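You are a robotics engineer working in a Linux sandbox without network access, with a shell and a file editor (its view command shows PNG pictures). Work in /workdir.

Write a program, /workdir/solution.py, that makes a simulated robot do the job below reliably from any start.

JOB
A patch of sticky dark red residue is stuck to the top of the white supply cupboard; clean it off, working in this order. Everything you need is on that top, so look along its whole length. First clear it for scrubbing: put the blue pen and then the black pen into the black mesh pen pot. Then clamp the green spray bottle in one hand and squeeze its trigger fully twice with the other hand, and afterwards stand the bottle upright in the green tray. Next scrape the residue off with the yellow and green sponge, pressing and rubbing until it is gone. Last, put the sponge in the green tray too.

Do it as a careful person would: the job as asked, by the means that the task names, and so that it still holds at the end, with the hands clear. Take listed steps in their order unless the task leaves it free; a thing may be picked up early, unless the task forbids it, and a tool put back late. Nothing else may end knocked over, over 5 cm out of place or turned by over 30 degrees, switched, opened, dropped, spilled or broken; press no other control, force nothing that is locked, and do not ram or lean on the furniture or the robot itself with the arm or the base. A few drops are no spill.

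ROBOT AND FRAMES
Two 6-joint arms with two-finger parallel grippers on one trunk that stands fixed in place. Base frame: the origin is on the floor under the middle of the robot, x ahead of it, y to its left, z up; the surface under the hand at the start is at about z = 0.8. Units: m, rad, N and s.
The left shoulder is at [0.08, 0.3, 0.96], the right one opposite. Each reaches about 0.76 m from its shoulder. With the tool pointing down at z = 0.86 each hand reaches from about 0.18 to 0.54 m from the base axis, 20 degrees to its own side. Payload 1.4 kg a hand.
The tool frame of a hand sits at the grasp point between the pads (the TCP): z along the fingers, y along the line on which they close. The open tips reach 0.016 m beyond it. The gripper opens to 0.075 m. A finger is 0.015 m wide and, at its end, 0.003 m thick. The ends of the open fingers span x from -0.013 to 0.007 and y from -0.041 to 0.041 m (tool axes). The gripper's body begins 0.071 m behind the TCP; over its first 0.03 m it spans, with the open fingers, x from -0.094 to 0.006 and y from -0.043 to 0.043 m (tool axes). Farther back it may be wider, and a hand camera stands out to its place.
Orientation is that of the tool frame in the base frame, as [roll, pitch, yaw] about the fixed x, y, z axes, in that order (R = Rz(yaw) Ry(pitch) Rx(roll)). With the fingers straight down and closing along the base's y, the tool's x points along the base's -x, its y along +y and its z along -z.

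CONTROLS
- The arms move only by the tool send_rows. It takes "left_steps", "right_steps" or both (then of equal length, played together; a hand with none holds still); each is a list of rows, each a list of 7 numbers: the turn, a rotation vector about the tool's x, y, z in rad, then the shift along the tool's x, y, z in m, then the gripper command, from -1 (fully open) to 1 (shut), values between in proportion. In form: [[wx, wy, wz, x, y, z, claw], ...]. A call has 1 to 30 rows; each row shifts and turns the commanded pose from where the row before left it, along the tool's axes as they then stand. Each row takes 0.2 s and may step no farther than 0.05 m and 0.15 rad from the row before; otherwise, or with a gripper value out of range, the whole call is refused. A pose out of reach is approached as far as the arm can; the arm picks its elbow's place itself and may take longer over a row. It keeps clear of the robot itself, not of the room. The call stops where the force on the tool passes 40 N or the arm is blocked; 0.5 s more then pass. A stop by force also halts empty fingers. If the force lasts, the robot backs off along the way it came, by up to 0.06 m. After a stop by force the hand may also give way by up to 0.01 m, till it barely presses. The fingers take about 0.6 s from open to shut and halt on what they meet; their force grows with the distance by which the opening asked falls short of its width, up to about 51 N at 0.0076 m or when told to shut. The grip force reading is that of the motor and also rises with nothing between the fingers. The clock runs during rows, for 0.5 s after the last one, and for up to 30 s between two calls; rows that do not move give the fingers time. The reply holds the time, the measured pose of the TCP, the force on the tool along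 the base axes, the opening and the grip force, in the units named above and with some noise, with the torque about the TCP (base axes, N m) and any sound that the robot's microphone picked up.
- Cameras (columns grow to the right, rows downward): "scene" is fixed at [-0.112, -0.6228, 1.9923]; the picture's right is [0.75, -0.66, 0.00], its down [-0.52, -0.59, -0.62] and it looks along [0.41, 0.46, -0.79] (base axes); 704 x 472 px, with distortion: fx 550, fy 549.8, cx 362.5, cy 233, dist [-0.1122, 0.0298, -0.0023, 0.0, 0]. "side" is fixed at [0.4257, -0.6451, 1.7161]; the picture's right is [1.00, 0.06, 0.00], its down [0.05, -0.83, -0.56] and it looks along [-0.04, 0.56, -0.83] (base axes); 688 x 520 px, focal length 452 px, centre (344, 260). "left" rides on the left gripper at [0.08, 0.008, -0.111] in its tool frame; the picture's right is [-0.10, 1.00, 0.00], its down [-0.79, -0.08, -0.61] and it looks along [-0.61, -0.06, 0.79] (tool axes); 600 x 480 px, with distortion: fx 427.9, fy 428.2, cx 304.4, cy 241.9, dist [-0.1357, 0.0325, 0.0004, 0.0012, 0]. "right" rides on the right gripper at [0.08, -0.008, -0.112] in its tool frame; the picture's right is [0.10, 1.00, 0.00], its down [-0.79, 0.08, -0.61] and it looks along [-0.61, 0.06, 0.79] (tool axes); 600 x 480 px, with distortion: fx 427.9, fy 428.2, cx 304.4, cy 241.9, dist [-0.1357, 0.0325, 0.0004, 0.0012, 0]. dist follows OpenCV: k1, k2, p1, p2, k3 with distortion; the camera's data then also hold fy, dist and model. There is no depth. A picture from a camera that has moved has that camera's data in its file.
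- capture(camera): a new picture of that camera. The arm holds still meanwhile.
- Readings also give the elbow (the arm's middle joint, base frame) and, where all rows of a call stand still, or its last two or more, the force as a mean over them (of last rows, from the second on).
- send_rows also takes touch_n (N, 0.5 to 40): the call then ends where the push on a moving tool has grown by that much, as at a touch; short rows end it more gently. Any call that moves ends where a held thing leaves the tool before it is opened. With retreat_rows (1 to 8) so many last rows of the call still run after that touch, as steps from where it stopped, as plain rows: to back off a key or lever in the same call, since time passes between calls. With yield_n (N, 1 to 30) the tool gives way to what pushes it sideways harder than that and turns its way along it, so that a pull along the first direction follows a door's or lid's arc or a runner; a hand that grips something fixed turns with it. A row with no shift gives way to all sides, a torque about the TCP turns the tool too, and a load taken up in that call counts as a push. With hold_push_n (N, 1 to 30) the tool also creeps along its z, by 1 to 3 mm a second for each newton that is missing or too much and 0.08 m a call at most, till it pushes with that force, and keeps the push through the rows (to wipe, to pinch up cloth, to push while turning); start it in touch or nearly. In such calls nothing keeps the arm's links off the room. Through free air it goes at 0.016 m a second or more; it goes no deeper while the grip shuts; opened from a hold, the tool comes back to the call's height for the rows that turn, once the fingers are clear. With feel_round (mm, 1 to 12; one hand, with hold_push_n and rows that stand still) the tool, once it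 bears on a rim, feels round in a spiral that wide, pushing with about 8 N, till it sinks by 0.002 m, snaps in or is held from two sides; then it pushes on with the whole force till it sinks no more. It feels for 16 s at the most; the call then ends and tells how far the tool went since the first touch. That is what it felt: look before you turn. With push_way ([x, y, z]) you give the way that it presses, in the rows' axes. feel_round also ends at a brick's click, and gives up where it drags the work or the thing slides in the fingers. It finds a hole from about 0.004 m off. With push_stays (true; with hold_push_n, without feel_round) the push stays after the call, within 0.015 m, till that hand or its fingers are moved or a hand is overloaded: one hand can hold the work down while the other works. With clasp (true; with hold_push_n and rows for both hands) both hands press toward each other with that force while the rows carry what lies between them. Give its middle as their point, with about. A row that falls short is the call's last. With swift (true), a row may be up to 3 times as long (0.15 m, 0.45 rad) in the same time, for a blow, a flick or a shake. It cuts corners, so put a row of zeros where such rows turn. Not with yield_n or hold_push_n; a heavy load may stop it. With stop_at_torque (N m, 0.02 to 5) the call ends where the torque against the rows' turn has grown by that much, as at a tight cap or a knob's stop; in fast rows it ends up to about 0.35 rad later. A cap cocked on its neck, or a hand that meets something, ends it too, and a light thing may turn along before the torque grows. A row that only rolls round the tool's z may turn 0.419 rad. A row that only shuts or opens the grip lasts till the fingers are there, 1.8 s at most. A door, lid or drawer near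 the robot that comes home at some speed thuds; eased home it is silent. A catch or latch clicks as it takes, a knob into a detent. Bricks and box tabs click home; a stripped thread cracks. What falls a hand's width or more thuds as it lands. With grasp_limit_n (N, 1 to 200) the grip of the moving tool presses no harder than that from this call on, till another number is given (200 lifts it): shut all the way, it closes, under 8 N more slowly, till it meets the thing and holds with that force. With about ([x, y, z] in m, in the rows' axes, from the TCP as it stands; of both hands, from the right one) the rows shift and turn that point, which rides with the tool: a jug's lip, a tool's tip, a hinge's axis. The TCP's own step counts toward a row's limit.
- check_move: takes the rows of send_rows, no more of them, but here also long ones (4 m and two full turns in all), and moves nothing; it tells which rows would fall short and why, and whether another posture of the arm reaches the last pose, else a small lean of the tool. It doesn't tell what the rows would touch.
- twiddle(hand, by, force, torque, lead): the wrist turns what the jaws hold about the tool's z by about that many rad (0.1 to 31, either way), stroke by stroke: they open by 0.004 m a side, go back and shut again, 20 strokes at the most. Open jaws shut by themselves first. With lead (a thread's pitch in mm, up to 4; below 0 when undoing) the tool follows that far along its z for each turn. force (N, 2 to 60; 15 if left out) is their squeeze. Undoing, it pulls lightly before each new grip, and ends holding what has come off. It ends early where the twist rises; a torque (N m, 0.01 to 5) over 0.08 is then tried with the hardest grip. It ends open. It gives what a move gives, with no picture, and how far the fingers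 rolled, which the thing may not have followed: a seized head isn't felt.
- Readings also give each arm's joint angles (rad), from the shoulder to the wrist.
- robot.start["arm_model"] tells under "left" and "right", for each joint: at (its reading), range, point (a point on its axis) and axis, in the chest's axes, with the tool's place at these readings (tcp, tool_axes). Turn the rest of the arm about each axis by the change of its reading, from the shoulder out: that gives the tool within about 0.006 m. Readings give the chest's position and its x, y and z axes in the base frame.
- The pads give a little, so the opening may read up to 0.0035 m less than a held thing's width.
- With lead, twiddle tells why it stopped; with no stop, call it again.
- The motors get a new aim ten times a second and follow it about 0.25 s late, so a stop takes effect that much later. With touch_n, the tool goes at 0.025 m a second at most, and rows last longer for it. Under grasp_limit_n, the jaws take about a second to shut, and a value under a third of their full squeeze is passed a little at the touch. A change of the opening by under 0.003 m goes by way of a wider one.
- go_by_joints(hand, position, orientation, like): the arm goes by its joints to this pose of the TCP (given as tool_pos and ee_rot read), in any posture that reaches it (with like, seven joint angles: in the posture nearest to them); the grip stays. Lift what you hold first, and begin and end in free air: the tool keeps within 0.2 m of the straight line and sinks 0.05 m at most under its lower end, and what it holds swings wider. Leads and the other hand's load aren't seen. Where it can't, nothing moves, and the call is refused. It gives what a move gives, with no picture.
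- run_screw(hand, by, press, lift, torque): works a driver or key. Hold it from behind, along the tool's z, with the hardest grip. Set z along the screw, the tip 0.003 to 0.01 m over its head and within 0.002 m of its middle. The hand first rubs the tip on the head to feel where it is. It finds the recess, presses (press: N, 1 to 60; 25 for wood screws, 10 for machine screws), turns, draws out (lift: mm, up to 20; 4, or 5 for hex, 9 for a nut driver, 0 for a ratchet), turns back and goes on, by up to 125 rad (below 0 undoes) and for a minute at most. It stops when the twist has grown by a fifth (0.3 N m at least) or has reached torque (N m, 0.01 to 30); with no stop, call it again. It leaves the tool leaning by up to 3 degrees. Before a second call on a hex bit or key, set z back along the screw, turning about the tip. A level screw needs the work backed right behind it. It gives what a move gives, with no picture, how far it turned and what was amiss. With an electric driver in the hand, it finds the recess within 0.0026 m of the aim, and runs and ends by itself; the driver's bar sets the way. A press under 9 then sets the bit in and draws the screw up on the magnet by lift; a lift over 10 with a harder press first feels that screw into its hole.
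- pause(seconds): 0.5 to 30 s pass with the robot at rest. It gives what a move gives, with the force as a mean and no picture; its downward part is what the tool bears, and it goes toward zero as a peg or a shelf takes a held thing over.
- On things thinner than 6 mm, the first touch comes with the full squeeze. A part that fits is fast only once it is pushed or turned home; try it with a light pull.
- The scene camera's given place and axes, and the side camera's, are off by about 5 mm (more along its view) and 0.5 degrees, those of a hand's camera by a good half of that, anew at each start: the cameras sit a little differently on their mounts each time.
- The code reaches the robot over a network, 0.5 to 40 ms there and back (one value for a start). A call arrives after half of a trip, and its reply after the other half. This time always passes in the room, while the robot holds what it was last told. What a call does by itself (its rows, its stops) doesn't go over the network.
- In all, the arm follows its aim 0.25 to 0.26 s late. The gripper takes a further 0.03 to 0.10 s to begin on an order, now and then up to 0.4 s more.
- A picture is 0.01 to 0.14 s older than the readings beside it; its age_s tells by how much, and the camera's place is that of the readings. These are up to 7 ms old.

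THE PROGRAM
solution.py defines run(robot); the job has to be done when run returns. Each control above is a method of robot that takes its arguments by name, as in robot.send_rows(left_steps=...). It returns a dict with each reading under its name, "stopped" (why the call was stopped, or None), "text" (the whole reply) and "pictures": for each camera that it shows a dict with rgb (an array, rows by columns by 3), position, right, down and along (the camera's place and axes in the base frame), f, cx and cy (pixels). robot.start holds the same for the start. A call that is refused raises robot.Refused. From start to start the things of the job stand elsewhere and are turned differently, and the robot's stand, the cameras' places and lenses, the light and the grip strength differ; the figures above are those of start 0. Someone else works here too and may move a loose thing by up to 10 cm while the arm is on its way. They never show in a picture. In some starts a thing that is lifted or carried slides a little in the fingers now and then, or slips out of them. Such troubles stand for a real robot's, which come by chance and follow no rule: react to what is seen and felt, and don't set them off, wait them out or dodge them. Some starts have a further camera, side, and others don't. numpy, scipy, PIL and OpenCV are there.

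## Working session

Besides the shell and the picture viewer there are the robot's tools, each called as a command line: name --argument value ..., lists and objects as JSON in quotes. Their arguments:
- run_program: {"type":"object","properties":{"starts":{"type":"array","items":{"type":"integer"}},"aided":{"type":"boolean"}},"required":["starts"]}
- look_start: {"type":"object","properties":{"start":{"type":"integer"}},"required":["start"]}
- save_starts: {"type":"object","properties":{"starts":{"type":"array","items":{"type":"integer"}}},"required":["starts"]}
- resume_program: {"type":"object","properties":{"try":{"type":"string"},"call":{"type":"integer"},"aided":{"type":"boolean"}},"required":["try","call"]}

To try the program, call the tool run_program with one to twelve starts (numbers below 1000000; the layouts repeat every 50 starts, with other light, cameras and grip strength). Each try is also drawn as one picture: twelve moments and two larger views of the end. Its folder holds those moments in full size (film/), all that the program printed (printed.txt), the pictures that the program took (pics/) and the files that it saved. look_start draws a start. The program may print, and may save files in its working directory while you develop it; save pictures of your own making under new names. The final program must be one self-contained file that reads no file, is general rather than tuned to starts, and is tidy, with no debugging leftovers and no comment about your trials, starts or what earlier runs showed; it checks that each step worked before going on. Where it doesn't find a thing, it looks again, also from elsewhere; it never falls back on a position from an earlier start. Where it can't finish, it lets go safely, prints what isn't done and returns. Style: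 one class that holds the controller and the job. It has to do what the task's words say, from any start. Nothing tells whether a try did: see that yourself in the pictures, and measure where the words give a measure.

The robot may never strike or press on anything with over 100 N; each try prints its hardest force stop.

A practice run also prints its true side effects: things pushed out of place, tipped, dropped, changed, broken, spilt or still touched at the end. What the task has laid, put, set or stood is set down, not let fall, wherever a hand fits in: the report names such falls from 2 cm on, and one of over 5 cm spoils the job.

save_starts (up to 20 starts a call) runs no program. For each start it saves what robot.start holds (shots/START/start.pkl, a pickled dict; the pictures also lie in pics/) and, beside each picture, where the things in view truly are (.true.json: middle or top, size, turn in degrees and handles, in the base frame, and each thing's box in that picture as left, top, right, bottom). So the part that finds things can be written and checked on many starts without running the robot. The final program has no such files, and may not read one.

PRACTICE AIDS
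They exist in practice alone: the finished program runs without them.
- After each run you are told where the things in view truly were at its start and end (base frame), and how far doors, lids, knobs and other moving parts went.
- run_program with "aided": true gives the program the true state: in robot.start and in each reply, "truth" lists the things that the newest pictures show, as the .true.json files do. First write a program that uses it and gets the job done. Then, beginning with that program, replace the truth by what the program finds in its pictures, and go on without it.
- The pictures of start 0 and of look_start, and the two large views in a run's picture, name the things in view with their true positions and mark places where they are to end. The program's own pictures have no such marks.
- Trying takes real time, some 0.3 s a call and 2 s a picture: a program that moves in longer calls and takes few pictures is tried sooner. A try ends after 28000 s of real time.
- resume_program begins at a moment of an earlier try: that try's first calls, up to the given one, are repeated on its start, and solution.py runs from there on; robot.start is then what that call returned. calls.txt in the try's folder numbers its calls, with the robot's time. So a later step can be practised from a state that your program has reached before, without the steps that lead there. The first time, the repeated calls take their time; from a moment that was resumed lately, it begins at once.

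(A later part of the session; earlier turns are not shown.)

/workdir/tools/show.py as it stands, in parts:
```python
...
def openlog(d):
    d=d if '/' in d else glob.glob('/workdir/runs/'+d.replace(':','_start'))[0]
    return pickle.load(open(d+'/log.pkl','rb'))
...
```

run_program --starts '[21,18,27,50,51,52,53,57,58,63,67,71]' --aided true

```text
start 21: the program ran to its end; ended at 477 s after 279 calls; force stops 0; side effects: none; picture: runs/029_start21/film.png
truly, at the start (base frame, m): pen middle [0.519, 0.281, 0.805], turned -178.0 degrees; pen pot middle [0.687, 0.256, 0.849], turned -105.0 degrees; pen middle [0.451, 0.198, 0.805], turned -159.0 degrees; small spray bottle middle [0.467, 0.039, 0.912], turned 94.0 degrees; small spray bottle trigger middle [0.468, 0.008, 0.98], turned to -0.0 degrees (shut 0.0, open 20.0); returns tray top [0.62, -0.01, 0.803], turned 0.0 degrees; sponge middle [0.392, -0.299, 0.816]; returns tray middle [0.62, -0.01, 0.825], turned 180.0 degrees; whiteboard wiper middle [0.62, -0.35, 0.814], turned -180.0 degrees; packed tray middle [0.476, 0.55, 0.755], turned -90.0 degrees; right supply cupboard door middle [0.325, -0.249, 0.541], turned to 0.0 degrees (shut 0.0, open 108.0); left supply cupboard door middle [0.325, 0.149, 0.541], turned to 0.0 degrees (shut 0.0, open 108.0)
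truly, at the end (base frame, m): pen middle [0.695, 0.235, 0.872], turned 98.0 degrees; pen pot middle [0.687, 0.256, 0.849], turned -105.0 degrees; pen middle [0.69, 0.251, 0.862], turned 142.0 degrees; small spray bottle middle [0.638, 0.049, 0.915], turned 162.0 degrees; small spray bottle trigger middle [0.667, 0.04, 0.983], turned to -0.0 degrees (shut 0.0, open 20.0); returns tray top [0.623, -0.011, 0.803], turned 0.0 degrees; sponge middle [0.606, -0.059, 0.819]; returns tray middle [0.623, -0.011, 0.825], turned 180.0 degrees
truly, parts that move: small spray bottle trigger turns from 0 (shut) to 20 (open) degrees: -0 at the start, -0 to 20 on the way, -0 at the end; right supply cupboard door turns from 0 (shut) to 108 (open) degrees: 0 at the start, 0 to 0 on the way, 0 at the end; left supply cupboard door turns from 0 (shut) to 108 (open) degrees: 0 at the start, 0 to 0 on the way, 0 at the end
all done
cpu 72

start 18: the program ran to its end; ended at 578 s after 339 calls; force stops 0; side effects: none; picture: runs/029_start18/film.png
truly, at the start (base frame, m): pen middle [0.525, 0.336, 0.805], turned -157.0 degrees; pen pot middle [0.566, 0.228, 0.849], turned 90.0 degrees; pen middle [0.393, 0.116, 0.805], turned 70.0 degrees; small spray bottle middle [0.421, 0.002, 0.912], turned 4.0 degrees; small spray bottle trigger middle [0.39, 0.001, 0.98], turned to -0.0 degrees (shut 0.0, open 20.0); returns tray top [0.62, 0.04, 0.803], turned 0.0 degrees; sponge middle [0.425, -0.287, 0.816]; returns tray middle [0.62, 0.04, 0.825], turned 180.0 degrees; packed tray middle [0.476, 0.6, 0.755], turned -90.0 degrees; whiteboard wiper middle [0.62, -0.3, 0.814], turned -180.0 degrees; right supply cupboard door middle [0.325, -0.199, 0.541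], turned to 0.0 degrees (shut 0.0, open 108.0)
truly, at the end (base frame, m): pen middle [0.569, 0.223, 0.862], turned 150.0 degrees; pen pot middle [0.566, 0.228, 0.849], turned 90.0 degrees; pen middle [0.59, 0.227, 0.871], turned -50.0 degrees; small spray bottle middle [0.631, 0.096, 0.915], turned 159.0 degrees; small spray bottle trigger middle [0.66, 0.085, 0.983], turned to -0.0 degrees (shut 0.0, open 20.0); returns tray top [0.62, 0.04, 0.803], turned 0.0 degrees; sponge middle [0.623, -0.005, 0.819]; returns tray middle [0.62, 0.04, 0.825], turned 180.0 degrees
truly, parts that move: small spray bottle trigger turns from 0 (shut) to 20 (open) degrees: -0 at the start, -0 to 20 on the way, -0 at the end; right supply cupboard door turns from 0 (shut) to 108 (open) degrees: 0 at the start, 0 to 0 on the way, 0 at the end; left supply cupboard door turns from 0 (shut) to 108 (open) degrees: 0 at the start, 0 to 0 on the way, 0 at the end
all done
cpu 94

start 27: the program ran to its end; ended at 688 s after 401 calls; force stops 0; side effects: none; picture: runs/029_start27/film.png
truly, at the start (base frame, m): pen middle [0.4, 0.215, 0.805], turned 29.0 degrees; pen pot middle [0.594, 0.27, 0.849], turned 80.0 degrees; pen middle [0.389, 0.107, 0.805], turned -178.0 degrees; small spray bottle middle [0.439, 0.024, 0.912], turned 65.0 degrees; small spray bottle trigger middle [0.426, -0.003, 0.98], turned to -0.0 degrees (shut 0.0, open 20.0); returns tray top [0.638, 0.046, 0.803], turned -179.0 degrees; sponge middle [0.465, -0.32, 0.816]; returns tray middle [0.638, 0.046, 0.825], turned 1.0 degrees; whiteboard wiper middle [0.62, -0.35, 0.814], turned -180.0 degrees; packed tray middle [0.476, 0.55, 0.755], turned -90.0 degrees; right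 supply cupboard door middle [0.325, -0.249, 0.541], turned to 0.0 degrees (shut 0.0, open 108.0); left supply cupboard door middle [0.325, 0.149, 0.541], turned to 0.0 degrees (shut 0.0, open 108.0)
truly, at the end (base frame, m): pen middle [0.601, 0.262, 0.863], turned 2.0 degrees; pen pot middle [0.594, 0.27, 0.849], turned 80.0 degrees; pen middle [0.603, 0.279, 0.863], turned -11.0 degrees; small spray bottle middle [0.636, 0.102, 0.915], turned 144.0 degrees; small spray bottle trigger middle [0.661, 0.084, 0.983], turned to -0.0 degrees (shut 0.0, open 20.0); returns tray top [0.64, 0.045, 0.803], turned -179.0 degrees; sponge middle [0.655, -0.002, 0.819]; returns tray middle [0.64, 0.045, 0.825], turned 1.0 degrees
truly, parts that move: small spray bottle trigger turns from 0 (shut) to 20 (open) degrees: -0 at the start, -0 to 20 on the way, -0 at the end; right supply cupboard door turns from 0 (shut) to 108 (open) degrees: 0 at the start, 0 to 0 on the way, 0 at the end; left supply cupboard door turns from 0 (shut) to 108 (open) degrees: 0 at the start, 0 to 0 on the way, 0 at the end
setback: the bottle slipped out of the fingers
setback: the bottle slipped out of the fingers
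setback: the bottle has moved
all done
cpu 105

start 50: the program ran to its end; ended at 481 s after 272 calls; force stops 0; side effects: none; picture: runs/029_start50/film.png
truly, at the start (base frame, m): pen middle [0.406, 0.206, 0.805], turned 28.0 degrees; pen pot middle [0.664, 0.173, 0.849], turned 0.0 degrees; pen middle [0.372, 0.027, 0.805], turned 56.0 degrees; small spray bottle middle [0.448, -0.1, 0.912], turned -180.0 degrees; small spray bottle trigger middle [0.479, -0.1, 0.98], turned to -0.0 degrees (shut 0.0, open 20.0); returns tray top [0.624, -0.085, 0.803], turned 2.0 degrees; sponge middle [0.427, -0.447, 0.816]; returns tray middle [0.624, -0.085, 0.825], turned -178.0 degrees; whiteboard wiper middle [0.62, -0.4, 0.814], turned -180.0 degrees; packed tray middle [0.476, 0.5, 0.755], turned -90.0 degrees; right supply cupboard door middle [0.325, -0.299, 0.541], turned to 0.0 degrees (shut 0.0, open 108.0); left supply cupboard door middle [0.325, 0.099, 0.541], turned to 0.0 degrees (shut 0.0, open 108.0)
truly, at the end (base frame, m): pen middle [0.676, 0.17, 0.864], turned 46.0 degrees; pen pot middle [0.664, 0.173, 0.849], turned 0.0 degrees; pen middle [0.666, 0.16, 0.864], turned -17.0 degrees; small spray bottle middle [0.606, -0.027, 0.915], turned -161.0 degrees; small spray bottle trigger middle [0.634, -0.017, 0.983], turned to -0.0 degrees (shut 0.0, open 20.0); returns tray top [0.624, -0.085, 0.803], turned 2.0 degrees; sponge middle [0.647, -0.13, 0.819]; returns tray middle [0.624, -0.085, 0.825], turned -178.0 degrees
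truly, parts that move: small spray bottle trigger turns from 0 (shut) to 20 (open) degrees: -0 at the start, -0 to 20 on the way, -0 at the end; right supply cupboard door turns from 0 (shut) to 108 (open) degrees: 0 at the start, 0 to 0 on the way, 0 at the end; left supply cupboard door turns from 0 (shut) to 108 (open) degrees: 0 at the start, 0 to 0 on the way, 0 at the end
all done
cpu 75

start 51: the program ran to its end; ended at 467 s after 269 calls; force stops 0; side effects: none; picture: runs/029_start51/film.png
truly, at the start (base frame, m): pen middle [0.505, 0.249, 0.805], turned 124.0 degrees; pen pot middle [0.685, 0.29, 0.849], turned 67.0 degrees; pen middle [0.417, 0.156, 0.805], turned -71.0 degrees; small spray bottle middle [0.413, -0.024, 0.912], turned 176.0 degrees; small spray bottle trigger middle [0.444, -0.026, 0.98], turned to -0.0 degrees (shut 0.0, open 20.0); returns tray top [0.638, 0.034, 0.803], turned 5.0 degrees; sponge middle [0.413, -0.388, 0.816]; returns tray middle [0.638, 0.034, 0.825], turned -175.0 degrees; whiteboard wiper middle [0.62, -0.35, 0.814], turned -180.0 degrees; packed tray middle [0.476, 0.55, 0.755], turned -90.0 degrees; right supply cupboard door middle [0.325, -0.249, 0.541], turned to 0.0 degrees (shut 0.0, open 108.0); left supply cupboard door middle [0.325, 0.149, 0.541], turned to 0.0 degrees (shut 0.0, open 108.0)
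truly, at the end (base frame, m): pen middle [0.702, 0.285, 0.863], turned 147.0 degrees; pen pot middle [0.695, 0.283, 0.849], turned 71.0 degrees; pen middle [0.704, 0.263, 0.869], turned -19.0 degrees; small spray bottle middle [0.649, 0.094, 0.915], turned 157.0 degrees; small spray bottle trigger middle [0.677, 0.082, 0.983], turned to -0.0 degrees (shut 0.0, open 20.0); returns tray top [0.638, 0.034, 0.803], turned 5.0 degrees; sponge middle [0.655, 0.003, 0.819]; returns tray middle [0.638, 0.034, 0.825], turned -175.0 degrees
truly, parts that move: small spray bottle trigger turns from 0 (shut) to 20 (open) degrees: -0 at the start, -0 to 20 on the way, -0 at the end; right supply cupboard door turns from 0 (shut) to 108 (open) degrees: 0 at the start, 0 to 0 on the way, 0 at the end; left supply cupboard door turns from 0 (shut) to 108 (open) degrees: 0 at the start, 0 to 0 on the way, 0 at the end
all done
cpu 68

start 52: the program ran to its end; ended at 391 s after 232 calls; force stops 0; side effects: none; picture: runs/029_start52/film.png
truly, at the start (base frame, m): pen middle [0.426, 0.318, 0.805], turned -73.0 degrees; pen pot middle [0.665, 0.341, 0.849], turned -31.0 degrees; pen middle [0.51, 0.224, 0.805], turned -109.0 degrees; small spray bottle middle [0.498, 0.0, 0.912], turned -180.0 degrees; small spray bottle trigger middle [0.529, 0.0, 0.98], turned to -0.0 degrees (shut 0.0, open 20.0); returns tray top [0.678, 0.078, 0.803], turned 2.0 degrees; sponge middle [0.527, -0.317, 0.816]; returns tray middle [0.678, 0.078, 0.825], turned -178.0 degrees; whiteboard wiper middle [0.67, -0.3, 0.814], turned -180.0 degrees; packed tray middle [0.526, 0.6, 0.755], turned -90.0 degrees; right supply cupboard door middle [0.375, -0.199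, 0.541], turned to 0.0 degrees (shut 0.0, open 108.0); left supply cupboard door middle [0.375, 0.199, 0.541], turned to 0.0 degrees (shut 0.0, open 108.0)
truly, at the end (base frame, m): pen middle [0.672, 0.339, 0.862], turned -165.0 degrees; pen pot middle [0.665, 0.341, 0.849], turned -31.0 degrees; pen middle [0.686, 0.356, 0.873], turned -11.0 degrees; small spray bottle middle [0.663, 0.137, 0.915], turned 154.0 degrees; small spray bottle trigger middle [0.69, 0.124, 0.983], turned to -0.0 degrees (shut 0.0, open 20.0); returns tray top [0.679, 0.078, 0.803], turned 2.0 degrees; sponge middle [0.68, 0.034, 0.819]; returns tray middle [0.679, 0.078, 0.825], turned -178.0 degrees
truly, parts that move: small spray bottle trigger turns from 0 (shut) to 20 (open) degrees: -0 at the start, -0 to 20 on the way, -0 at the end; right supply cupboard door turns from 0 (shut) to 108 (open) degrees: 0 at the start, 0 to 0 on the way, 0 at the end; left supply cupboard door turns from 0 (shut) to 108 (open) degrees: 0 at the start, 0 to 0 on the way, 0 at the end
all done
cpu 62

start 53: the program ran to its end; ended at 661 s after 377 calls; force stops 0; side effects: none; picture: runs/029_start53/film.png
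truly, at the start (base frame, m): pen middle [0.436, 0.287, 0.805], turned 137.0 degrees; pen pot middle [0.59, 0.225, 0.849], turned -102.0 degrees; pen middle [0.403, 0.172, 0.805], turned 14.0 degrees; small spray bottle middle [0.406, 0.04, 0.912], turned -177.0 degrees; returns tray top [0.62, -0.01, 0.803], turned 0.0 degrees; sponge middle [0.498, -0.26, 0.816]; returns tray middle [0.62, -0.01, 0.825], turned 180.0 degrees; whiteboard wiper middle [0.62, -0.35, 0.814], turned -180.0 degrees; packed tray middle [0.476, 0.55, 0.755], turned -90.0 degrees; right supply cupboard door middle [0.325, -0.249, 0.541], turned to 0.0 degrees (shut 0.0, open 108.0); left supply cupboard door middle [0.325, 0.149, 0.541], turned to 0.0 degrees (shut 0.0, open 108.0)
truly, at the end (base frame, m): pen middle [0.597, 0.227, 0.862], turned 164.0 degrees; pen pot middle [0.59, 0.225, 0.849], turned -102.0 degrees; pen middle [0.607, 0.207, 0.872], turned 8.0 degrees; small spray bottle middle [0.621, 0.045, 0.915], turned 157.0 degrees; small spray bottle trigger middle [0.649, 0.033, 0.983], turned to -0.0 degrees (shut 0.0, open 20.0); returns tray top [0.62, -0.01, 0.803], turned 0.0 degrees; sponge middle [0.621, -0.073, 0.819]; returns tray middle [0.62, -0.01, 0.825], turned 180.0 degrees
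truly, parts that move: right supply cupboard door turns from 0 (shut) to 108 (open) degrees: 0 at the start, 0 to 0 on the way, 0 at the end; left supply cupboard door turns from 0 (shut) to 108 (open) degrees: 0 at the start, 0 to 0 on the way, 0 at the end; small spray bottle trigger turns from 0 (shut) to 20 (open) degrees: -0 at the start, -0 to 20 on the way, -0 at the end
setback: the black pen has moved
all done
cpu 83

start 57: the program ran to its end; ended at 621 s after 367 calls; force stops 0; side effects: none; picture: runs/029_start57/film.png
truly, at the start (base frame, m): pen middle [0.488, 0.267, 0.805], turned 44.0 degrees; pen pot middle [0.662, 0.273, 0.849], turned -172.0 degrees; pen middle [0.422, 0.124, 0.805], turned -19.0 degrees; small spray bottle middle [0.396, -0.031, 0.912], turned 13.0 degrees; small spray bottle trigger middle [0.366, -0.038, 0.98], turned to -0.0 degrees (shut 0.0, open 20.0); returns tray top [0.62, -0.01, 0.803], turned 0.0 degrees; sponge middle [0.421, -0.338, 0.816]; returns tray middle [0.62, -0.01, 0.825], turned 180.0 degrees; whiteboard wiper middle [0.62, -0.35, 0.814], turned -180.0 degrees; packed tray middle [0.476, 0.55, 0.755], turned -90.0 degrees; right supply cupboard door middle [0.325, -0.249, 0.541], turned to 0.0 degrees (shut 0.0, open 108.0); left supply cupboard door middle [0.325, 0.149, 0.541], turned to 0.0 degrees (shut 0.0, open 108.0)
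truly, at the end (base frame, m): pen middle [0.693, 0.264, 0.863], turned -151.0 degrees; pen pot middle [0.695, 0.273, 0.849], turned -171.0 degrees; pen middle [0.686, 0.279, 0.864], turned -154.0 degrees; small spray bottle middle [0.62, 0.046, 0.915], turned 148.0 degrees; small spray bottle trigger middle [0.646, 0.03, 0.983], turned to -0.0 degrees (shut 0.0, open 20.0); returns tray top [0.622, -0.011, 0.803], turned 0.0 degrees; sponge middle [0.631, -0.066, 0.819]; returns tray middle [0.622, -0.011, 0.825], turned 180.0 degrees
truly, parts that move: small spray bottle trigger turns from 0 (shut) to 20 (open) degrees: -0 at the start, -0 to 20 on the way, -0 at the end; right supply cupboard door turns from 0 (shut) to 108 (open) degrees: 0 at the start, 0 to 0 on the way, 0 at the end; left supply cupboard door turns from 0 (shut) to 108 (open) degrees: 0 at the start, 0 to 0 on the way, 0 at the end
setback: the black pen has moved
all done
cpu 86

start 58: the program ran to its end; ended at 540 s after 320 calls; force stops 0; side effects: none; picture: runs/029_start58/film.png
truly, at the start (base frame, m): pen middle [0.47, 0.303, 0.805], turned -140.0 degrees; pen pot middle [0.668, 0.262, 0.849], turned 2.0 degrees; pen middle [0.405, 0.076, 0.805], turned 174.0 degrees; small spray bottle middle [0.4, -0.028, 0.912], turned -169.0 degrees; small spray bottle trigger middle [0.43, -0.022, 0.98], turned to -0.0 degrees (shut 0.0, open 20.0); returns tray top [0.617, 0.047, 0.803], turned 0.0 degrees; sponge middle [0.495, -0.323, 0.816]; returns tray middle [0.617, 0.047, 0.825], turned -180.0 degrees; packed tray middle [0.476, 0.55, 0.755], turned -90.0 degrees; whiteboard wiper middle [0.62, -0.35, 0.814], turned -180.0 degrees; right supply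 cupboard door middle [0.325, -0.249, 0.541], turned to 0.0 degrees (shut 0.0, open 108.0)
truly, at the end (base frame, m): pen middle [0.672, 0.268, 0.862], turned -157.0 degrees; pen pot middle [0.668, 0.262, 0.849], turned 2.0 degrees; pen middle [0.675, 0.258, 0.863], turned -157.0 degrees; small spray bottle middle [0.641, 0.106, 0.915], turned 158.0 degrees; small spray bottle trigger middle [0.67, 0.094, 0.983], turned to -0.0 degrees (shut 0.0, open 20.0); returns tray top [0.617, 0.047, 0.803], turned 0.0 degrees; sponge middle [0.613, 0.012, 0.819]; returns tray middle [0.617, 0.047, 0.825], turned -180.0 degrees
truly, parts that move: small spray bottle trigger turns from 0 (shut) to 20 (open) degrees: -0 at the start, -0 to 20 on the way, -0 at the end; right supply cupboard door turns from 0 (shut) to 108 (open) degrees: 0 at the start, 0 to 0 on the way, 0 at the end; left supply cupboard door turns from 0 (shut) to 108 (open) degrees: 0 at the start, 0 to 0 on the way, 0 at the end
setback: the fingers missed the blue pen
all done
cpu 75

start 63: the program ran to its end; ended at 472 s after 278 calls; force stops 0; side effects: none; picture: runs/029_start63/film.png
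truly, at the start (base frame, m): pen middle [0.507, 0.2, 0.805], turned 176.0 degrees; pen pot middle [0.673, 0.183, 0.849], turned -85.0 degrees; pen middle [0.474, 0.056, 0.805], turned 35.0 degrees; small spray bottle middle [0.5, -0.033, 0.912], turned 175.0 degrees; small spray bottle trigger middle [0.531, -0.035, 0.98], turned to -0.0 degrees (shut 0.0, open 20.0); returns tray top [0.67, -0.01, 0.803], turned 0.0 degrees; sponge middle [0.467, -0.337, 0.816]; returns tray middle [0.67, -0.01, 0.825], turned 180.0 degrees; whiteboard wiper middle [0.67, -0.35, 0.814], turned -180.0 degrees; packed tray middle [0.526, 0.55, 0.755], turned -90.0 degrees; right supply cupboard door middle [0.375, -0.249, 0.541], turned to 0.0 degrees (shut 0.0, open 108.0); left supply cupboard door middle [0.375, 0.149, 0.541], turned to 0.0 degrees (shut 0.0, open 108.0)
truly, at the end (base frame, m): pen middle [0.675, 0.175, 0.863], turned 157.0 degrees; pen pot middle [0.673, 0.183, 0.849], turned -85.0 degrees; pen middle [0.682, 0.188, 0.864], turned 147.0 degrees; small spray bottle middle [0.688, 0.049, 0.915], turned 162.0 degrees; small spray bottle trigger middle [0.717, 0.04, 0.983], turned to -0.0 degrees (shut 0.0, open 20.0); returns tray top [0.67, -0.01, 0.803], turned 0.0 degrees; sponge middle [0.679, -0.064, 0.819]; returns tray middle [0.67, -0.01, 0.825], turned 180.0 degrees
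truly, parts that move: small spray bottle trigger turns from 0 (shut) to 20 (open) degrees: -0 at the start, -0 to 20 on the way, -0 at the end; right supply cupboard door turns from 0 (shut) to 108 (open) degrees: 0 at the start, 0 to 0 on the way, 0 at the end; left supply cupboard door turns from 0 (shut) to 108 (open) degrees: 0 at the start, 0 to 0 on the way, 0 at the end
all done
cpu 70

start 67: the program ran to its end; ended at 578 s after 324 calls; force stops 0; side effects: none; picture: runs/029_start67/film.png
truly, at the start (base frame, m): pen middle [0.516, 0.196, 0.805], turned 151.0 degrees; pen pot middle [0.677, 0.152, 0.849], turned -180.0 degrees; pen middle [0.429, 0.036, 0.805], turned 26.0 degrees; small spray bottle middle [0.448, -0.1, 0.912], turned -180.0 degrees; small spray bottle trigger middle [0.479, -0.1, 0.98], turned to -0.0 degrees (shut 0.0, open 20.0); returns tray top [0.643, -0.093, 0.803], turned -3.0 degrees; sponge middle [0.386, -0.344, 0.816]; returns tray middle [0.643, -0.093, 0.825], turned 177.0 degrees; whiteboard wiper middle [0.62, -0.4, 0.814], turned -180.0 degrees; packed tray middle [0.476, 0.5, 0.755], turned -90.0 degrees; right supply cupboard door middle [0.325, -0.299, 0.541], turned to 0.0 degrees (shut 0.0, open 108.0); left supply cupboard door middle [0.325, 0.099, 0.541], turned to 0.0 degrees (shut 0.0, open 108.0)
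truly, at the end (base frame, m): pen middle [0.684, 0.149, 0.862], turned -171.0 degrees; pen pot middle [0.677, 0.152, 0.849], turned -180.0 degrees; pen middle [0.67, 0.153, 0.863], turned 40.0 degrees; small spray bottle middle [0.635, -0.027, 0.915], turned -160.0 degrees; small spray bottle trigger middle [0.664, -0.017, 0.983], turned to -0.0 degrees (shut 0.0, open 20.0); sponge middle [0.642, -0.14, 0.819]; returns tray middle [0.643, -0.093, 0.825], turned 177.0 degrees
truly, parts that move: small spray bottle trigger turns from 0 (shut) to 20 (open) degrees: -0 at the start, -0 to 20 on the way, -0 at the end; right supply cupboard door turns from 0 (shut) to 108 (open) degrees: 0 at the start, 0 to 0 on the way, 0 at the end; left supply cupboard door turns from 0 (shut) to 108 (open) degrees: 0 at the start, 0 to 0 on the way, 0 at the end
all done
cpu 94

start 71: the program ran to its end; ended at 534 s after 307 calls; force stops 0; side effects: none; picture: runs/029_start71/film.png
truly, at the start (base frame, m): pen middle [0.519, 0.281, 0.805], turned -178.0 degrees; pen pot middle [0.687, 0.256, 0.849], turned -105.0 degrees; pen middle [0.451, 0.198, 0.805], turned -159.0 degrees; small spray bottle middle [0.467, 0.039, 0.912], turned 94.0 degrees; small spray bottle trigger middle [0.468, 0.008, 0.98], turned to -0.0 degrees (shut 0.0, open 20.0); returns tray top [0.62, -0.01, 0.803], turned 0.0 degrees; sponge middle [0.392, -0.299, 0.816]; returns tray middle [0.62, -0.01, 0.825], turned 180.0 degrees; whiteboard wiper middle [0.62, -0.35, 0.814], turned -180.0 degrees; packed tray middle [0.476, 0.55, 0.755], turned -90.0 degrees; right supply cupboard door middle [0.325, -0.249, 0.541], turned to 0.0 degrees (shut 0.0, open 108.0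); left supply cupboard door middle [0.325, 0.149, 0.541], turned to 0.0 degrees (shut 0.0, open 108.0)
truly, at the end (base frame, m): pen middle [0.69, 0.251, 0.863], turned 115.0 degrees; pen pot middle [0.687, 0.256, 0.849], turned -105.0 degrees; pen middle [0.683, 0.233, 0.87], turned 137.0 degrees; small spray bottle middle [0.625, 0.053, 0.915], turned 155.0 degrees; small spray bottle trigger middle [0.653, 0.039, 0.983], turned to -0.0 degrees (shut 0.0, open 20.0); returns tray top [0.62, -0.01, 0.803], turned 0.0 degrees; sponge middle [0.619, -0.056, 0.819]; returns tray middle [0.62, -0.01, 0.825], turned 180.0 degrees
truly, parts that move: small spray bottle trigger turns from 0 (shut) to 20 (open) degrees: -0 at the start, -0 to 20 on the way, -0 at the end; right supply cupboard door turns from 0 (shut) to 108 (open) degrees: 0 at the start, 0 to 0 on the way, 0 at the end; left supply cupboard door turns from 0 (shut) to 108 (open) degrees: 0 at the start, 0 to 0 on the way, 0 at the end
all done
cpu 77
```

```bash
cd /workdir; export OMP_NUM_THREADS=1; cat runs/029_start27/notes.txt; cat > /tmp/t31.py <<'EOF'
import sys;sys.path.insert(0,'/workdir/tools')
from show import *
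# true moves of things not held, between pictures
for d in sys.argv[1:]:
    L=openlog(d);last={}
    for i,(n,kw,rep,note) in enumerate(L):
        for t in rep.get('truth',[]):
            if t['name'] in('pen pot','returns tray','whiteboard wiper') and 'centre' in t:
                p=np.array(t['centre']);k=t['name']
                if k in last and np.linalg.norm(p-last[k][1])>.0015: print(d,k,'calls',last[k][0],i,np.round(1e3*(p-last[k][1])),[f for f in L[i-1][3]['fn'] if f not in('send','follow','hop')][:4])
                if n=='capture' or k not in last: last[k]=(i,p)
                elif np.linalg.norm(p-last[k][1])>.0015: last[k]=(i,p)
EOF
python3 /tmp/t31.py 029:51 029:57 029:21 029:27 029:52; cat runs/029_start58/notes.txt
```

```text
16: pen grip 0.3338
26: blue pen spot 0.7277
41: pen grip 3.389
41: shift pen left [0.411 0.216] 2.033
61: pen grip 0.1565
72: black pen spot 2.397
88: bottle grips [inf inf inf inf inf inf]
88: turn bottle right -1.996 -1.339 1.937
105: SETBACK the bottle slipped out of the fingers
112: bottle grips [inf inf inf inf inf inf]
112: turn bottle right -1.997 -1.335 2.385
133: SETBACK the bottle slipped out of the fingers
139: bottle grips [inf inf inf inf inf inf]
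139: turn bottle right -2.027 -1.505 2.885
150: SETBACK the bottle has moved
159: bottle grips [inf inf inf inf inf inf]
159: turn bottle right -1.952 -1.272 2.969
203: bottle grips [0.735 0.453 0.329   inf   inf   inf]
231: squeeze 0.0525 True
233: squeeze 0.0525 True
240: bottle spot [0.63  0.11  0.803] 0.06525
317: marks 430 0.1575 0
348: marks 34 0.04113 0.1072
350: marks 47 0.05276 0
383: marks 0 0.01477 0.003996
387: sponge spot [ 0.647 -0.004  0.82 ] 0.4368 3.253
029:51 pen pot calls 60 63 [10. -7.  0.] ['settle', 'pot_pen', 'stow_pen', 'attempt']
029:57 pen pot calls 69 72 [33.  0.  0.] ['settle', 'pot_pen', 'stow_pen', 'attempt']
029:57 returns tray calls 195 201 [ 2. -1.  0.] ['glide', 'bring', 'set_down', 'stand_bottle']
029:21 returns tray calls 141 145 [ 2. -1.  0.] ['glide', 'bring', 'set_down', 'stand_bottle']
029:27 returns tray calls 262 266 [ 2. -1.  0.] ['glide', 'bring', 'set_down', 'stand_bottle']
16: pen grip 0.3438
24: SETBACK the fingers missed the blue pen
31: pen grip 0.7863
41: blue pen spot 0.8287
58: pen grip 1.538
70: black pen spot 4.188
87: bottle grips [1.061 0.57  0.435 0.681 0.826 1.586]
121: squeeze 0.0525 True
123: squeeze 0.0524 True
129: bottle spot [0.627 0.107 0.803] 0.002278
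207: marks 331 0.08235 0
239: marks 168 0.106 0.05735
241: marks 246 0.09902 0
273: marks 35 0.0411 0.006929
303: marks 0 0.01396 0
306: sponge spot [0.599 0.005 0.813] 0.2643 1.17
```

```bash
cd /workdir; export OMP_NUM_THREADS=1; python3 tools/show.py 029:51 56 68 | cut -c1-200;  python3 tools/show.py 029:57 65 77 | cut -c1-200; python3 tools/show.py 029:58 19 25 | cut -c1-200; python3 tools/show.py 029:27 97 152 | cut -c1-180 | grep -v "PIC s"
```

```text
56 l 17 travel<carry_to<pot_pen<stow_pen<attempt<wor t110 [0.618 0.214 1.125] miss [ 2  0 -6] op 0.0084 gf 23 F [ 6 -2  3] 
57 l 7 travel<carry_to<pot_pen<stow_pen<attempt<wor t112 [0.704 0.274 1.06 ] miss [-1  0  5] op 0.0084 gf 23 F [-1 -1  2] 
58 PIC left pot_pen<stow_pen<attempt<work :: bla* 2 2 -2 t82/81 
59 PIC scene glance<pot_pen<stow_pen<attempt<work :: tra 1 -2 0 | bot -1 -1 0 | spo -0 -4 0 | pot -1 -1 0 | bla* -0 2 0 t82/81 
60 PIC side glance<pot_pen<stow_pen<attempt<work :: tra 0 -2 0 | bot -1 -1 0 | spo -1 -5 0 | pot -1 -2 0 | bla* -1 -0 1 t81/81 
61 l 5 glide<bring<pot_pen<stow_pen<attempt<work t115 [0.701 0.272 1.025] miss [ 0 -1  6] op 0.0084 gf 23 F [0 0 2] 
62 l 3 settle<pot_pen<stow_pen<attempt<work t116 [0.701 0.272 1.021] miss [0 0 2] op 0.0084 gf 23 F [1 0 2] 
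63 l 10 glide<bring<pot_pen<stow_pen<attempt<work t119 [0.687 0.271 0.921] miss [0 1 1] op 0.0084 gf 23 F [1 0 1] 
64 PIC left pot_pen<stow_pen<attempt<work :: pot -10 6 0 UNSEEN
65 l 3 grip<pot_pen<stow_pen<attempt<work t121 [0.68  0.28  0.921] miss [0 1 1] op 0.0245 gf 0 F [1 1 1] 
66 l 6 glide<back_off<pot_pen<stow_pen<attempt<work t122 [0.632 0.27  0.969] miss [ 1  0 -8] op 0.0245 gf 0 F [ 7 -1 -3] 
67 l 7 travel<inspect<stow_pen<attempt<work t125 [0.645 0.305 1.042] miss [ 1 -1 -6] op 0.0752 gf 0 F [-1  0 -3] 
65 l 15 travel<carry_to<pot_pen<stow_pen<attempt<wor t127 [0.619 0.125 1.131] miss [ 1  0 -8] op 0.0078 gf 22 F [ 6 -2  2] 
66 l 8 travel<carry_to<pot_pen<stow_pen<attempt<wor t129 [0.68  0.273 1.056] miss [-1  0  2] op 0.0078 gf 22 F [1 0 2] 
67 PIC left pot_pen<stow_pen<attempt<work :: bla* -1 -3 -2 t83/80 
68 PIC scene glance<pot_pen<stow_pen<attempt<work :: tra 9 -4 0 | bot 8 -3 0 | spo 8 -5 0 | pot 8 -3 -0 UNSEEN
69 PIC side glance<pot_pen<stow_pen<attempt<work :: tra 8 -4 0 | bot 7 -2 -0 | spo 8 -5 0 | pot 8 -3 0 UNSEEN
70 l 5 glide<bring<pot_pen<stow_pen<attempt<work t133 [0.673 0.274 1.022] miss [-1 -1  4] op 0.0078 gf 22 F [0 0 2] 
71 l 3 settle<pot_pen<stow_pen<attempt<work t134 [0.674 0.275 1.018] miss [-1  1  0] op 0.0078 gf 23 F [-4  0  1] 
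72 l 10 glide<bring<pot_pen<stow_pen<attempt<work t136 [0.661 0.278 0.92 ] miss [-1  0  1] op 0.0078 gf 22 F [1 0 3] 
73 PIC left pot_pen<stow_pen<attempt<work ::  UNSEEN
74 PIC scene glance<pot_pen<stow_pen<attempt<work :: tra 7 -4 0 | bot 6 -2 -0 | spo 7 -5 0 | pot 7 -3 0 UNSEEN
75 PIC side glance<pot_pen<stow_pen<attempt<work :: tra 7 -4 0 | bot 6 -2 -0 | spo 7 -5 0 | pot 7 -3 0 UNSEEN
76 l 3 grip<pot_pen<stow_pen<attempt<work t140 [0.659 0.278 0.92 ] miss [-1  0  1] op 0.0250 gf 0 F [ 0 -1  2] 
19 PIC left check<reach_for<lift_pen<take_pen<pot_pen<st :: pot -6 -2 0 | blu 2 -8 0 
20 l 3 glide<reach_for<lift_pen<take_pen<pot_pen<st t46 [0.499 0.319 0.845] miss [-1 -1 -2] op 0.0300 gf 0 F [4 0 0] 
21 l 5 glide<reach_for<lift_pen<take_pen<pot_pen<st t48 [0.503 0.321 0.82 ] miss [1 0 4] op 0.0300 gf 0 F [-2  0  1] 
22 PIC left check<reach_for<lift_pen<take_pen<pot_pen<st :: pot -6 -2 0 | blu 1 -8 0 
23 l 3 grip<lift_pen<take_pen<pot_pen<stow_pen<atte t50 [0.502 0.319 0.821] miss [ 0 -1  4] op 0.0000 gf 21 F [2 0 2] 
24 l 0 recover<attempt<work t51 [0.502 0.319 0.821] miss [ 0 -1  4] op 0.0000 gf 21 F [2 1 2] 
97 r 3 glide<reach_for<lift_bottle<turn_bottle<take t193 [0.432 0.004 1.016] miss [-1 -1 -1] op 0.0753 gf 0 F [-6 -2  0] 
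98 r 5 glide<reach_for<lift_bottle<turn_bottle<take t194 [0.443 0.031 1.008] miss [-2 -1  1] op 0.0753 gf 0 F [-3 -3  0] 
99 PIC right check<reach_for<lift_bottle<turn_bottle<take :: bot 4 2 0 
100 r 3 grip<lift_bottle<turn_bottle<take_bottle<squ t196 [0.445 0.033 1.009] miss [0 0 2] op 0.0237 gf 50 F [-3 -3  0] 
101 r 0 glide<bring<lift_bottle<turn_bottle<take_bot t197 [0.445 0.033 1.009] miss [  0   0 -25] op 0.0237 gf 50 F [-6 -3 -2] 
102 r 0 glide<bring<lift_bottle<turn_bottle<take_bot t198 [0.445 0.034 1.011] miss [  0   0 -23] op 0.0237 gf 50 F [-3 -2 -6] 
103 r 0 glide<bring<lift_bottle<turn_bottle<take_bot t198 [0.45  0.037 1.027] miss [ 5  4 -7] op 0.0247 gf 0 F [ 0  0 -5] 
104 r 0 glide<bring<lift_bottle<turn_bottle<take_bot t199 [0.454 0.04  1.084] miss [10  8 50] op 0.0003 gf 36 F [-2 -1 -4] 
105 l 0 recover<attempt<work t200 [0.147 0.561 1.163] miss [-2  1 -1] op 0.0749 gf 0 F [1 1 2] 
106 l 3 grip<recover<attempt<work t201 [0.148 0.561 1.163] miss [1 0 0] op 0.0749 gf 0 F [0 0 1] stopped in row 1 (right hand): the held thing left the tool; the comma
107 l 0 hold_still<grip<recover<attempt<work t202 [0.148 0.561 1.163] miss [0 0 0] op 0.0749 gf 0 F [0 0 0] 
108 r 3 grip<recover<attempt<work t203 [0.454 0.04  1.083] miss [ 0  0 -1] op 0.0303 gf 0 F [0 0 0] 
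109 r 22 travel<park<inspect<survey<tour<find t208 [ 0.16  -0.553  1.164] miss [ 1 -1 -1] op 0.0303 gf 0 F [ 1  0 -1] 
110 l 16 travel<inspect<survey<tour<find<take_bottle t212 [0.307 0.212 1.077] miss [-2  0 -3] op 0.0749 gf 0 F [-2  1 -1] 
111 PIC left inspect<survey<tour<find<take_bottle<squeeze :: tra 4 1 0 | bot 3 11 1 
112 l 16 travel<park<inspect<survey<tour<find t218 [0.146 0.559 1.166] miss [-1  0  0] op 0.0749 gf 0 F [ 2 -2 -3] 
113 r 17 travel<inspect<survey<tour<find<reach_for t222 [ 0.248 -0.129  1.052] miss [ 0  1 -4] op 0.0747 gf 0 F [ 2 -2  2] 
114 PIC right inspect<survey<tour<find<reach_for<lift_bott :: tra 4 1 0 | bot 1 -5 1 | pot 3 -1 1 
115 r 10 travel<reach_for<lift_bottle<turn_bottle<tak t226 [ 0.333 -0.121  1.057] miss [-1  1 -7] op 0.0747 gf 0 F [-2 -1 -2] 
116 r 10 travel<reach_for<lift_bottle<turn_bottle<tak t228 [ 0.416 -0.018  1.021] miss [-2  0 -7] op 0.0747 gf 0 F [-4 -3 -1] 
117 PIC right check<reach_for<lift_bottle<turn_bottle<take :: bot 2 -4 1 
118 r 3 glide<reach_for<lift_bottle<turn_bottle<take t230 [ 0.428 -0.005  1.012] miss [-1 -2 -6] op 0.0747 gf 0 F [-4 -2  0] 
119 PIC right check<reach_for<lift_bottle<turn_bottle<take :: bot 2 -4 1 
120 r 3 glide<reach_for<lift_bottle<turn_bottle<take t232 [0.43 0.   1.01] miss [-1 -1 -7] op 0.0747 gf 0 F [-4 -3 -1] 
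121 r 3 settle<reach_for<lift_bottle<turn_bottle<tak t233 [0.432 0.001 1.014] miss [ 1  0 -3] op 0.0747 gf 0 F [1 0 0] 
122 r 3 settle<reach_for<lift_bottle<turn_bottle<tak t234 [0.432 0.001 1.014] miss [ 1  0 -3] op 0.0747 gf 0 F [ 0  0 -1] 
123 r 3 settle<reach_for<lift_bottle<turn_bottle<tak t235 [ 0.432 -0.     1.014] miss [ 1 -1 -3] op 0.0747 gf 0 F [-1  0 -2] 
124 r 5 glide<reach_for<lift_bottle<turn_bottle<take t237 [0.443 0.028 1.008] miss [0 0 0] op 0.0747 gf 0 F [-3 -3 -1] 
125 PIC right check<reach_for<lift_bottle<turn_bottle<take :: bot 2 -4 1 
126 r 3 grip<lift_bottle<turn_bottle<take_bottle<squ t239 [0.444 0.028 1.009] miss [1 0 1] op 0.0237 gf 50 F [-2 -2  1] 
127 r 0 glide<bring<lift_bottle<turn_bottle<take_bot t240 [0.444 0.028 1.011] miss [  0   0 -23] op 0.0237 gf 50 F [-2 -1 -5] 
128 r 0 glide<bring<lift_bottle<turn_bottle<take_bot t240 [0.444 0.029 1.012] miss [ -1   2 -23] op 0.0237 gf 50 F [ 0  0 -8] 
129 r 0 glide<bring<lift_bottle<turn_bottle<take_bot t241 [0.444 0.029 1.021] miss [  0   1 -13] op 0.0237 gf 50 F [ 0  0 -9] 
130 r 0 glide<bring<lift_bottle<turn_bottle<take_bot t242 [0.449 0.032 1.084] miss [ 6  6 50] op 0.0256 gf 0 F [ 0  0 -1] 
131 r 0 glide<bring<lift_bottle<turn_bottle<take_bot t243 [0.451 0.033 1.09 ] miss [ 8  6 56] op 0.0001 gf 36 F [0 0 0] stopped (right hand): the held thing left the tool; the comm
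132 r 0 hold_still<glide<bring<lift_bottle<turn_bott t244 [0.451 0.033 1.09 ] miss [0 0 0] op 0.0001 gf 36 F [0 0 0] 
133 l 0 recover<attempt<work t245 [0.146 0.559 1.166] miss [-2  0  1] op 0.0749 gf 0 F [0 0 0] 
134 l 3 grip<recover<attempt<work t246 [0.146 0.559 1.166] miss [0 0 0] op 0.0749 gf 0 F [0 0 0] 
135 r 3 grip<recover<attempt<work t247 [0.451 0.033 1.09 ] miss [0 0 0] op 0.0298 gf 0 F [0 0 0] 
136 r 22 travel<park<inspect<survey<tour<find t252 [ 0.159 -0.552  1.167] miss [ 1 -1  0] op 0.0298 gf 0 F [ 2  0 -3] 
137 l 17 travel<inspect<survey<tour<find<take_bottle t257 [0.418 0.179 1.014] miss [-4 -1  1] op 0.0749 gf 0 F [-8 -1 -2] 
138 PIC left inspect<survey<tour<find<take_bottle<squeeze :: tra 4 1 0 | bot 4 3 1 
139 l 17 travel<park<inspect<survey<tour<find t262 [0.15  0.559 1.161] miss [ 1 -1 -3] op 0.0749 gf 0 F [2 1 4] 
140 r 17 travel<inspect<survey<tour<find<reach_for t266 [ 0.426 -0.061  1.059] miss [-1 -1  1] op 0.0749 gf 0 F [3 0 1] 
141 PIC right inspect<survey<tour<find<reach_for<lift_bott :: tra 4 2 0 | bot 4 3 1 | pot 3 0 1 
142 r 9 travel<reach_for<lift_bottle<turn_bottle<tak t270 [ 0.439 -0.066  1.111] miss [ 1  1 -2] op 0.0749 gf 0 F [-3  1 -4] 
143 r 15 travel<reach_for<lift_bottle<turn_bottle<tak t274 [ 0.427 -0.008  1.055] miss [ 1  0 -3] op 0.0749 gf 0 F [6 2 4] 
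144 PIC right check<reach_for<lift_bottle<turn_bottle<take :: tra 4 2 0 | bot 4 2 1 | pot 4 1 1 
145 r 4 glide<reach_for<lift_bottle<turn_bottle<take t276 [0.435 0.013 1.037] miss [-2  0  3] op 0.0749 gf 0 F [ 0 -1  2] 
146 PIC right check<reach_for<lift_bottle<turn_bottle<take :: tra 5 1 0 | bot 4 2 1 | pot 4 1 1 
147 r 3 glide<reach_for<lift_bottle<turn_bottle<take t278 [0.438 0.016 1.033] miss [-1  1  2] op 0.0749 gf 0 F [0 0 2] 
148 r 5 glide<reach_for<lift_bottle<turn_bottle<take t279 [0.448 0.034 1.011] miss [-1 -1  3] op 0.0749 gf 0 F [-2 -4 -2] 
149 PIC right check<reach_for<lift_bottle<turn_bottle<take :: tra 5 2 -0 | bot 10 15 1 
150 l 0 recover<attempt<work t281 [0.149 0.558 1.161] miss [ 1 -2 -4] op 0.0749 gf 0 F [0 0 2] 
151 l 3 grip<recover<attempt<work t282 [0.149 0.558 1.161] miss [0 0 0] op 0.0749 gf 0 F [1 0 3] 
```

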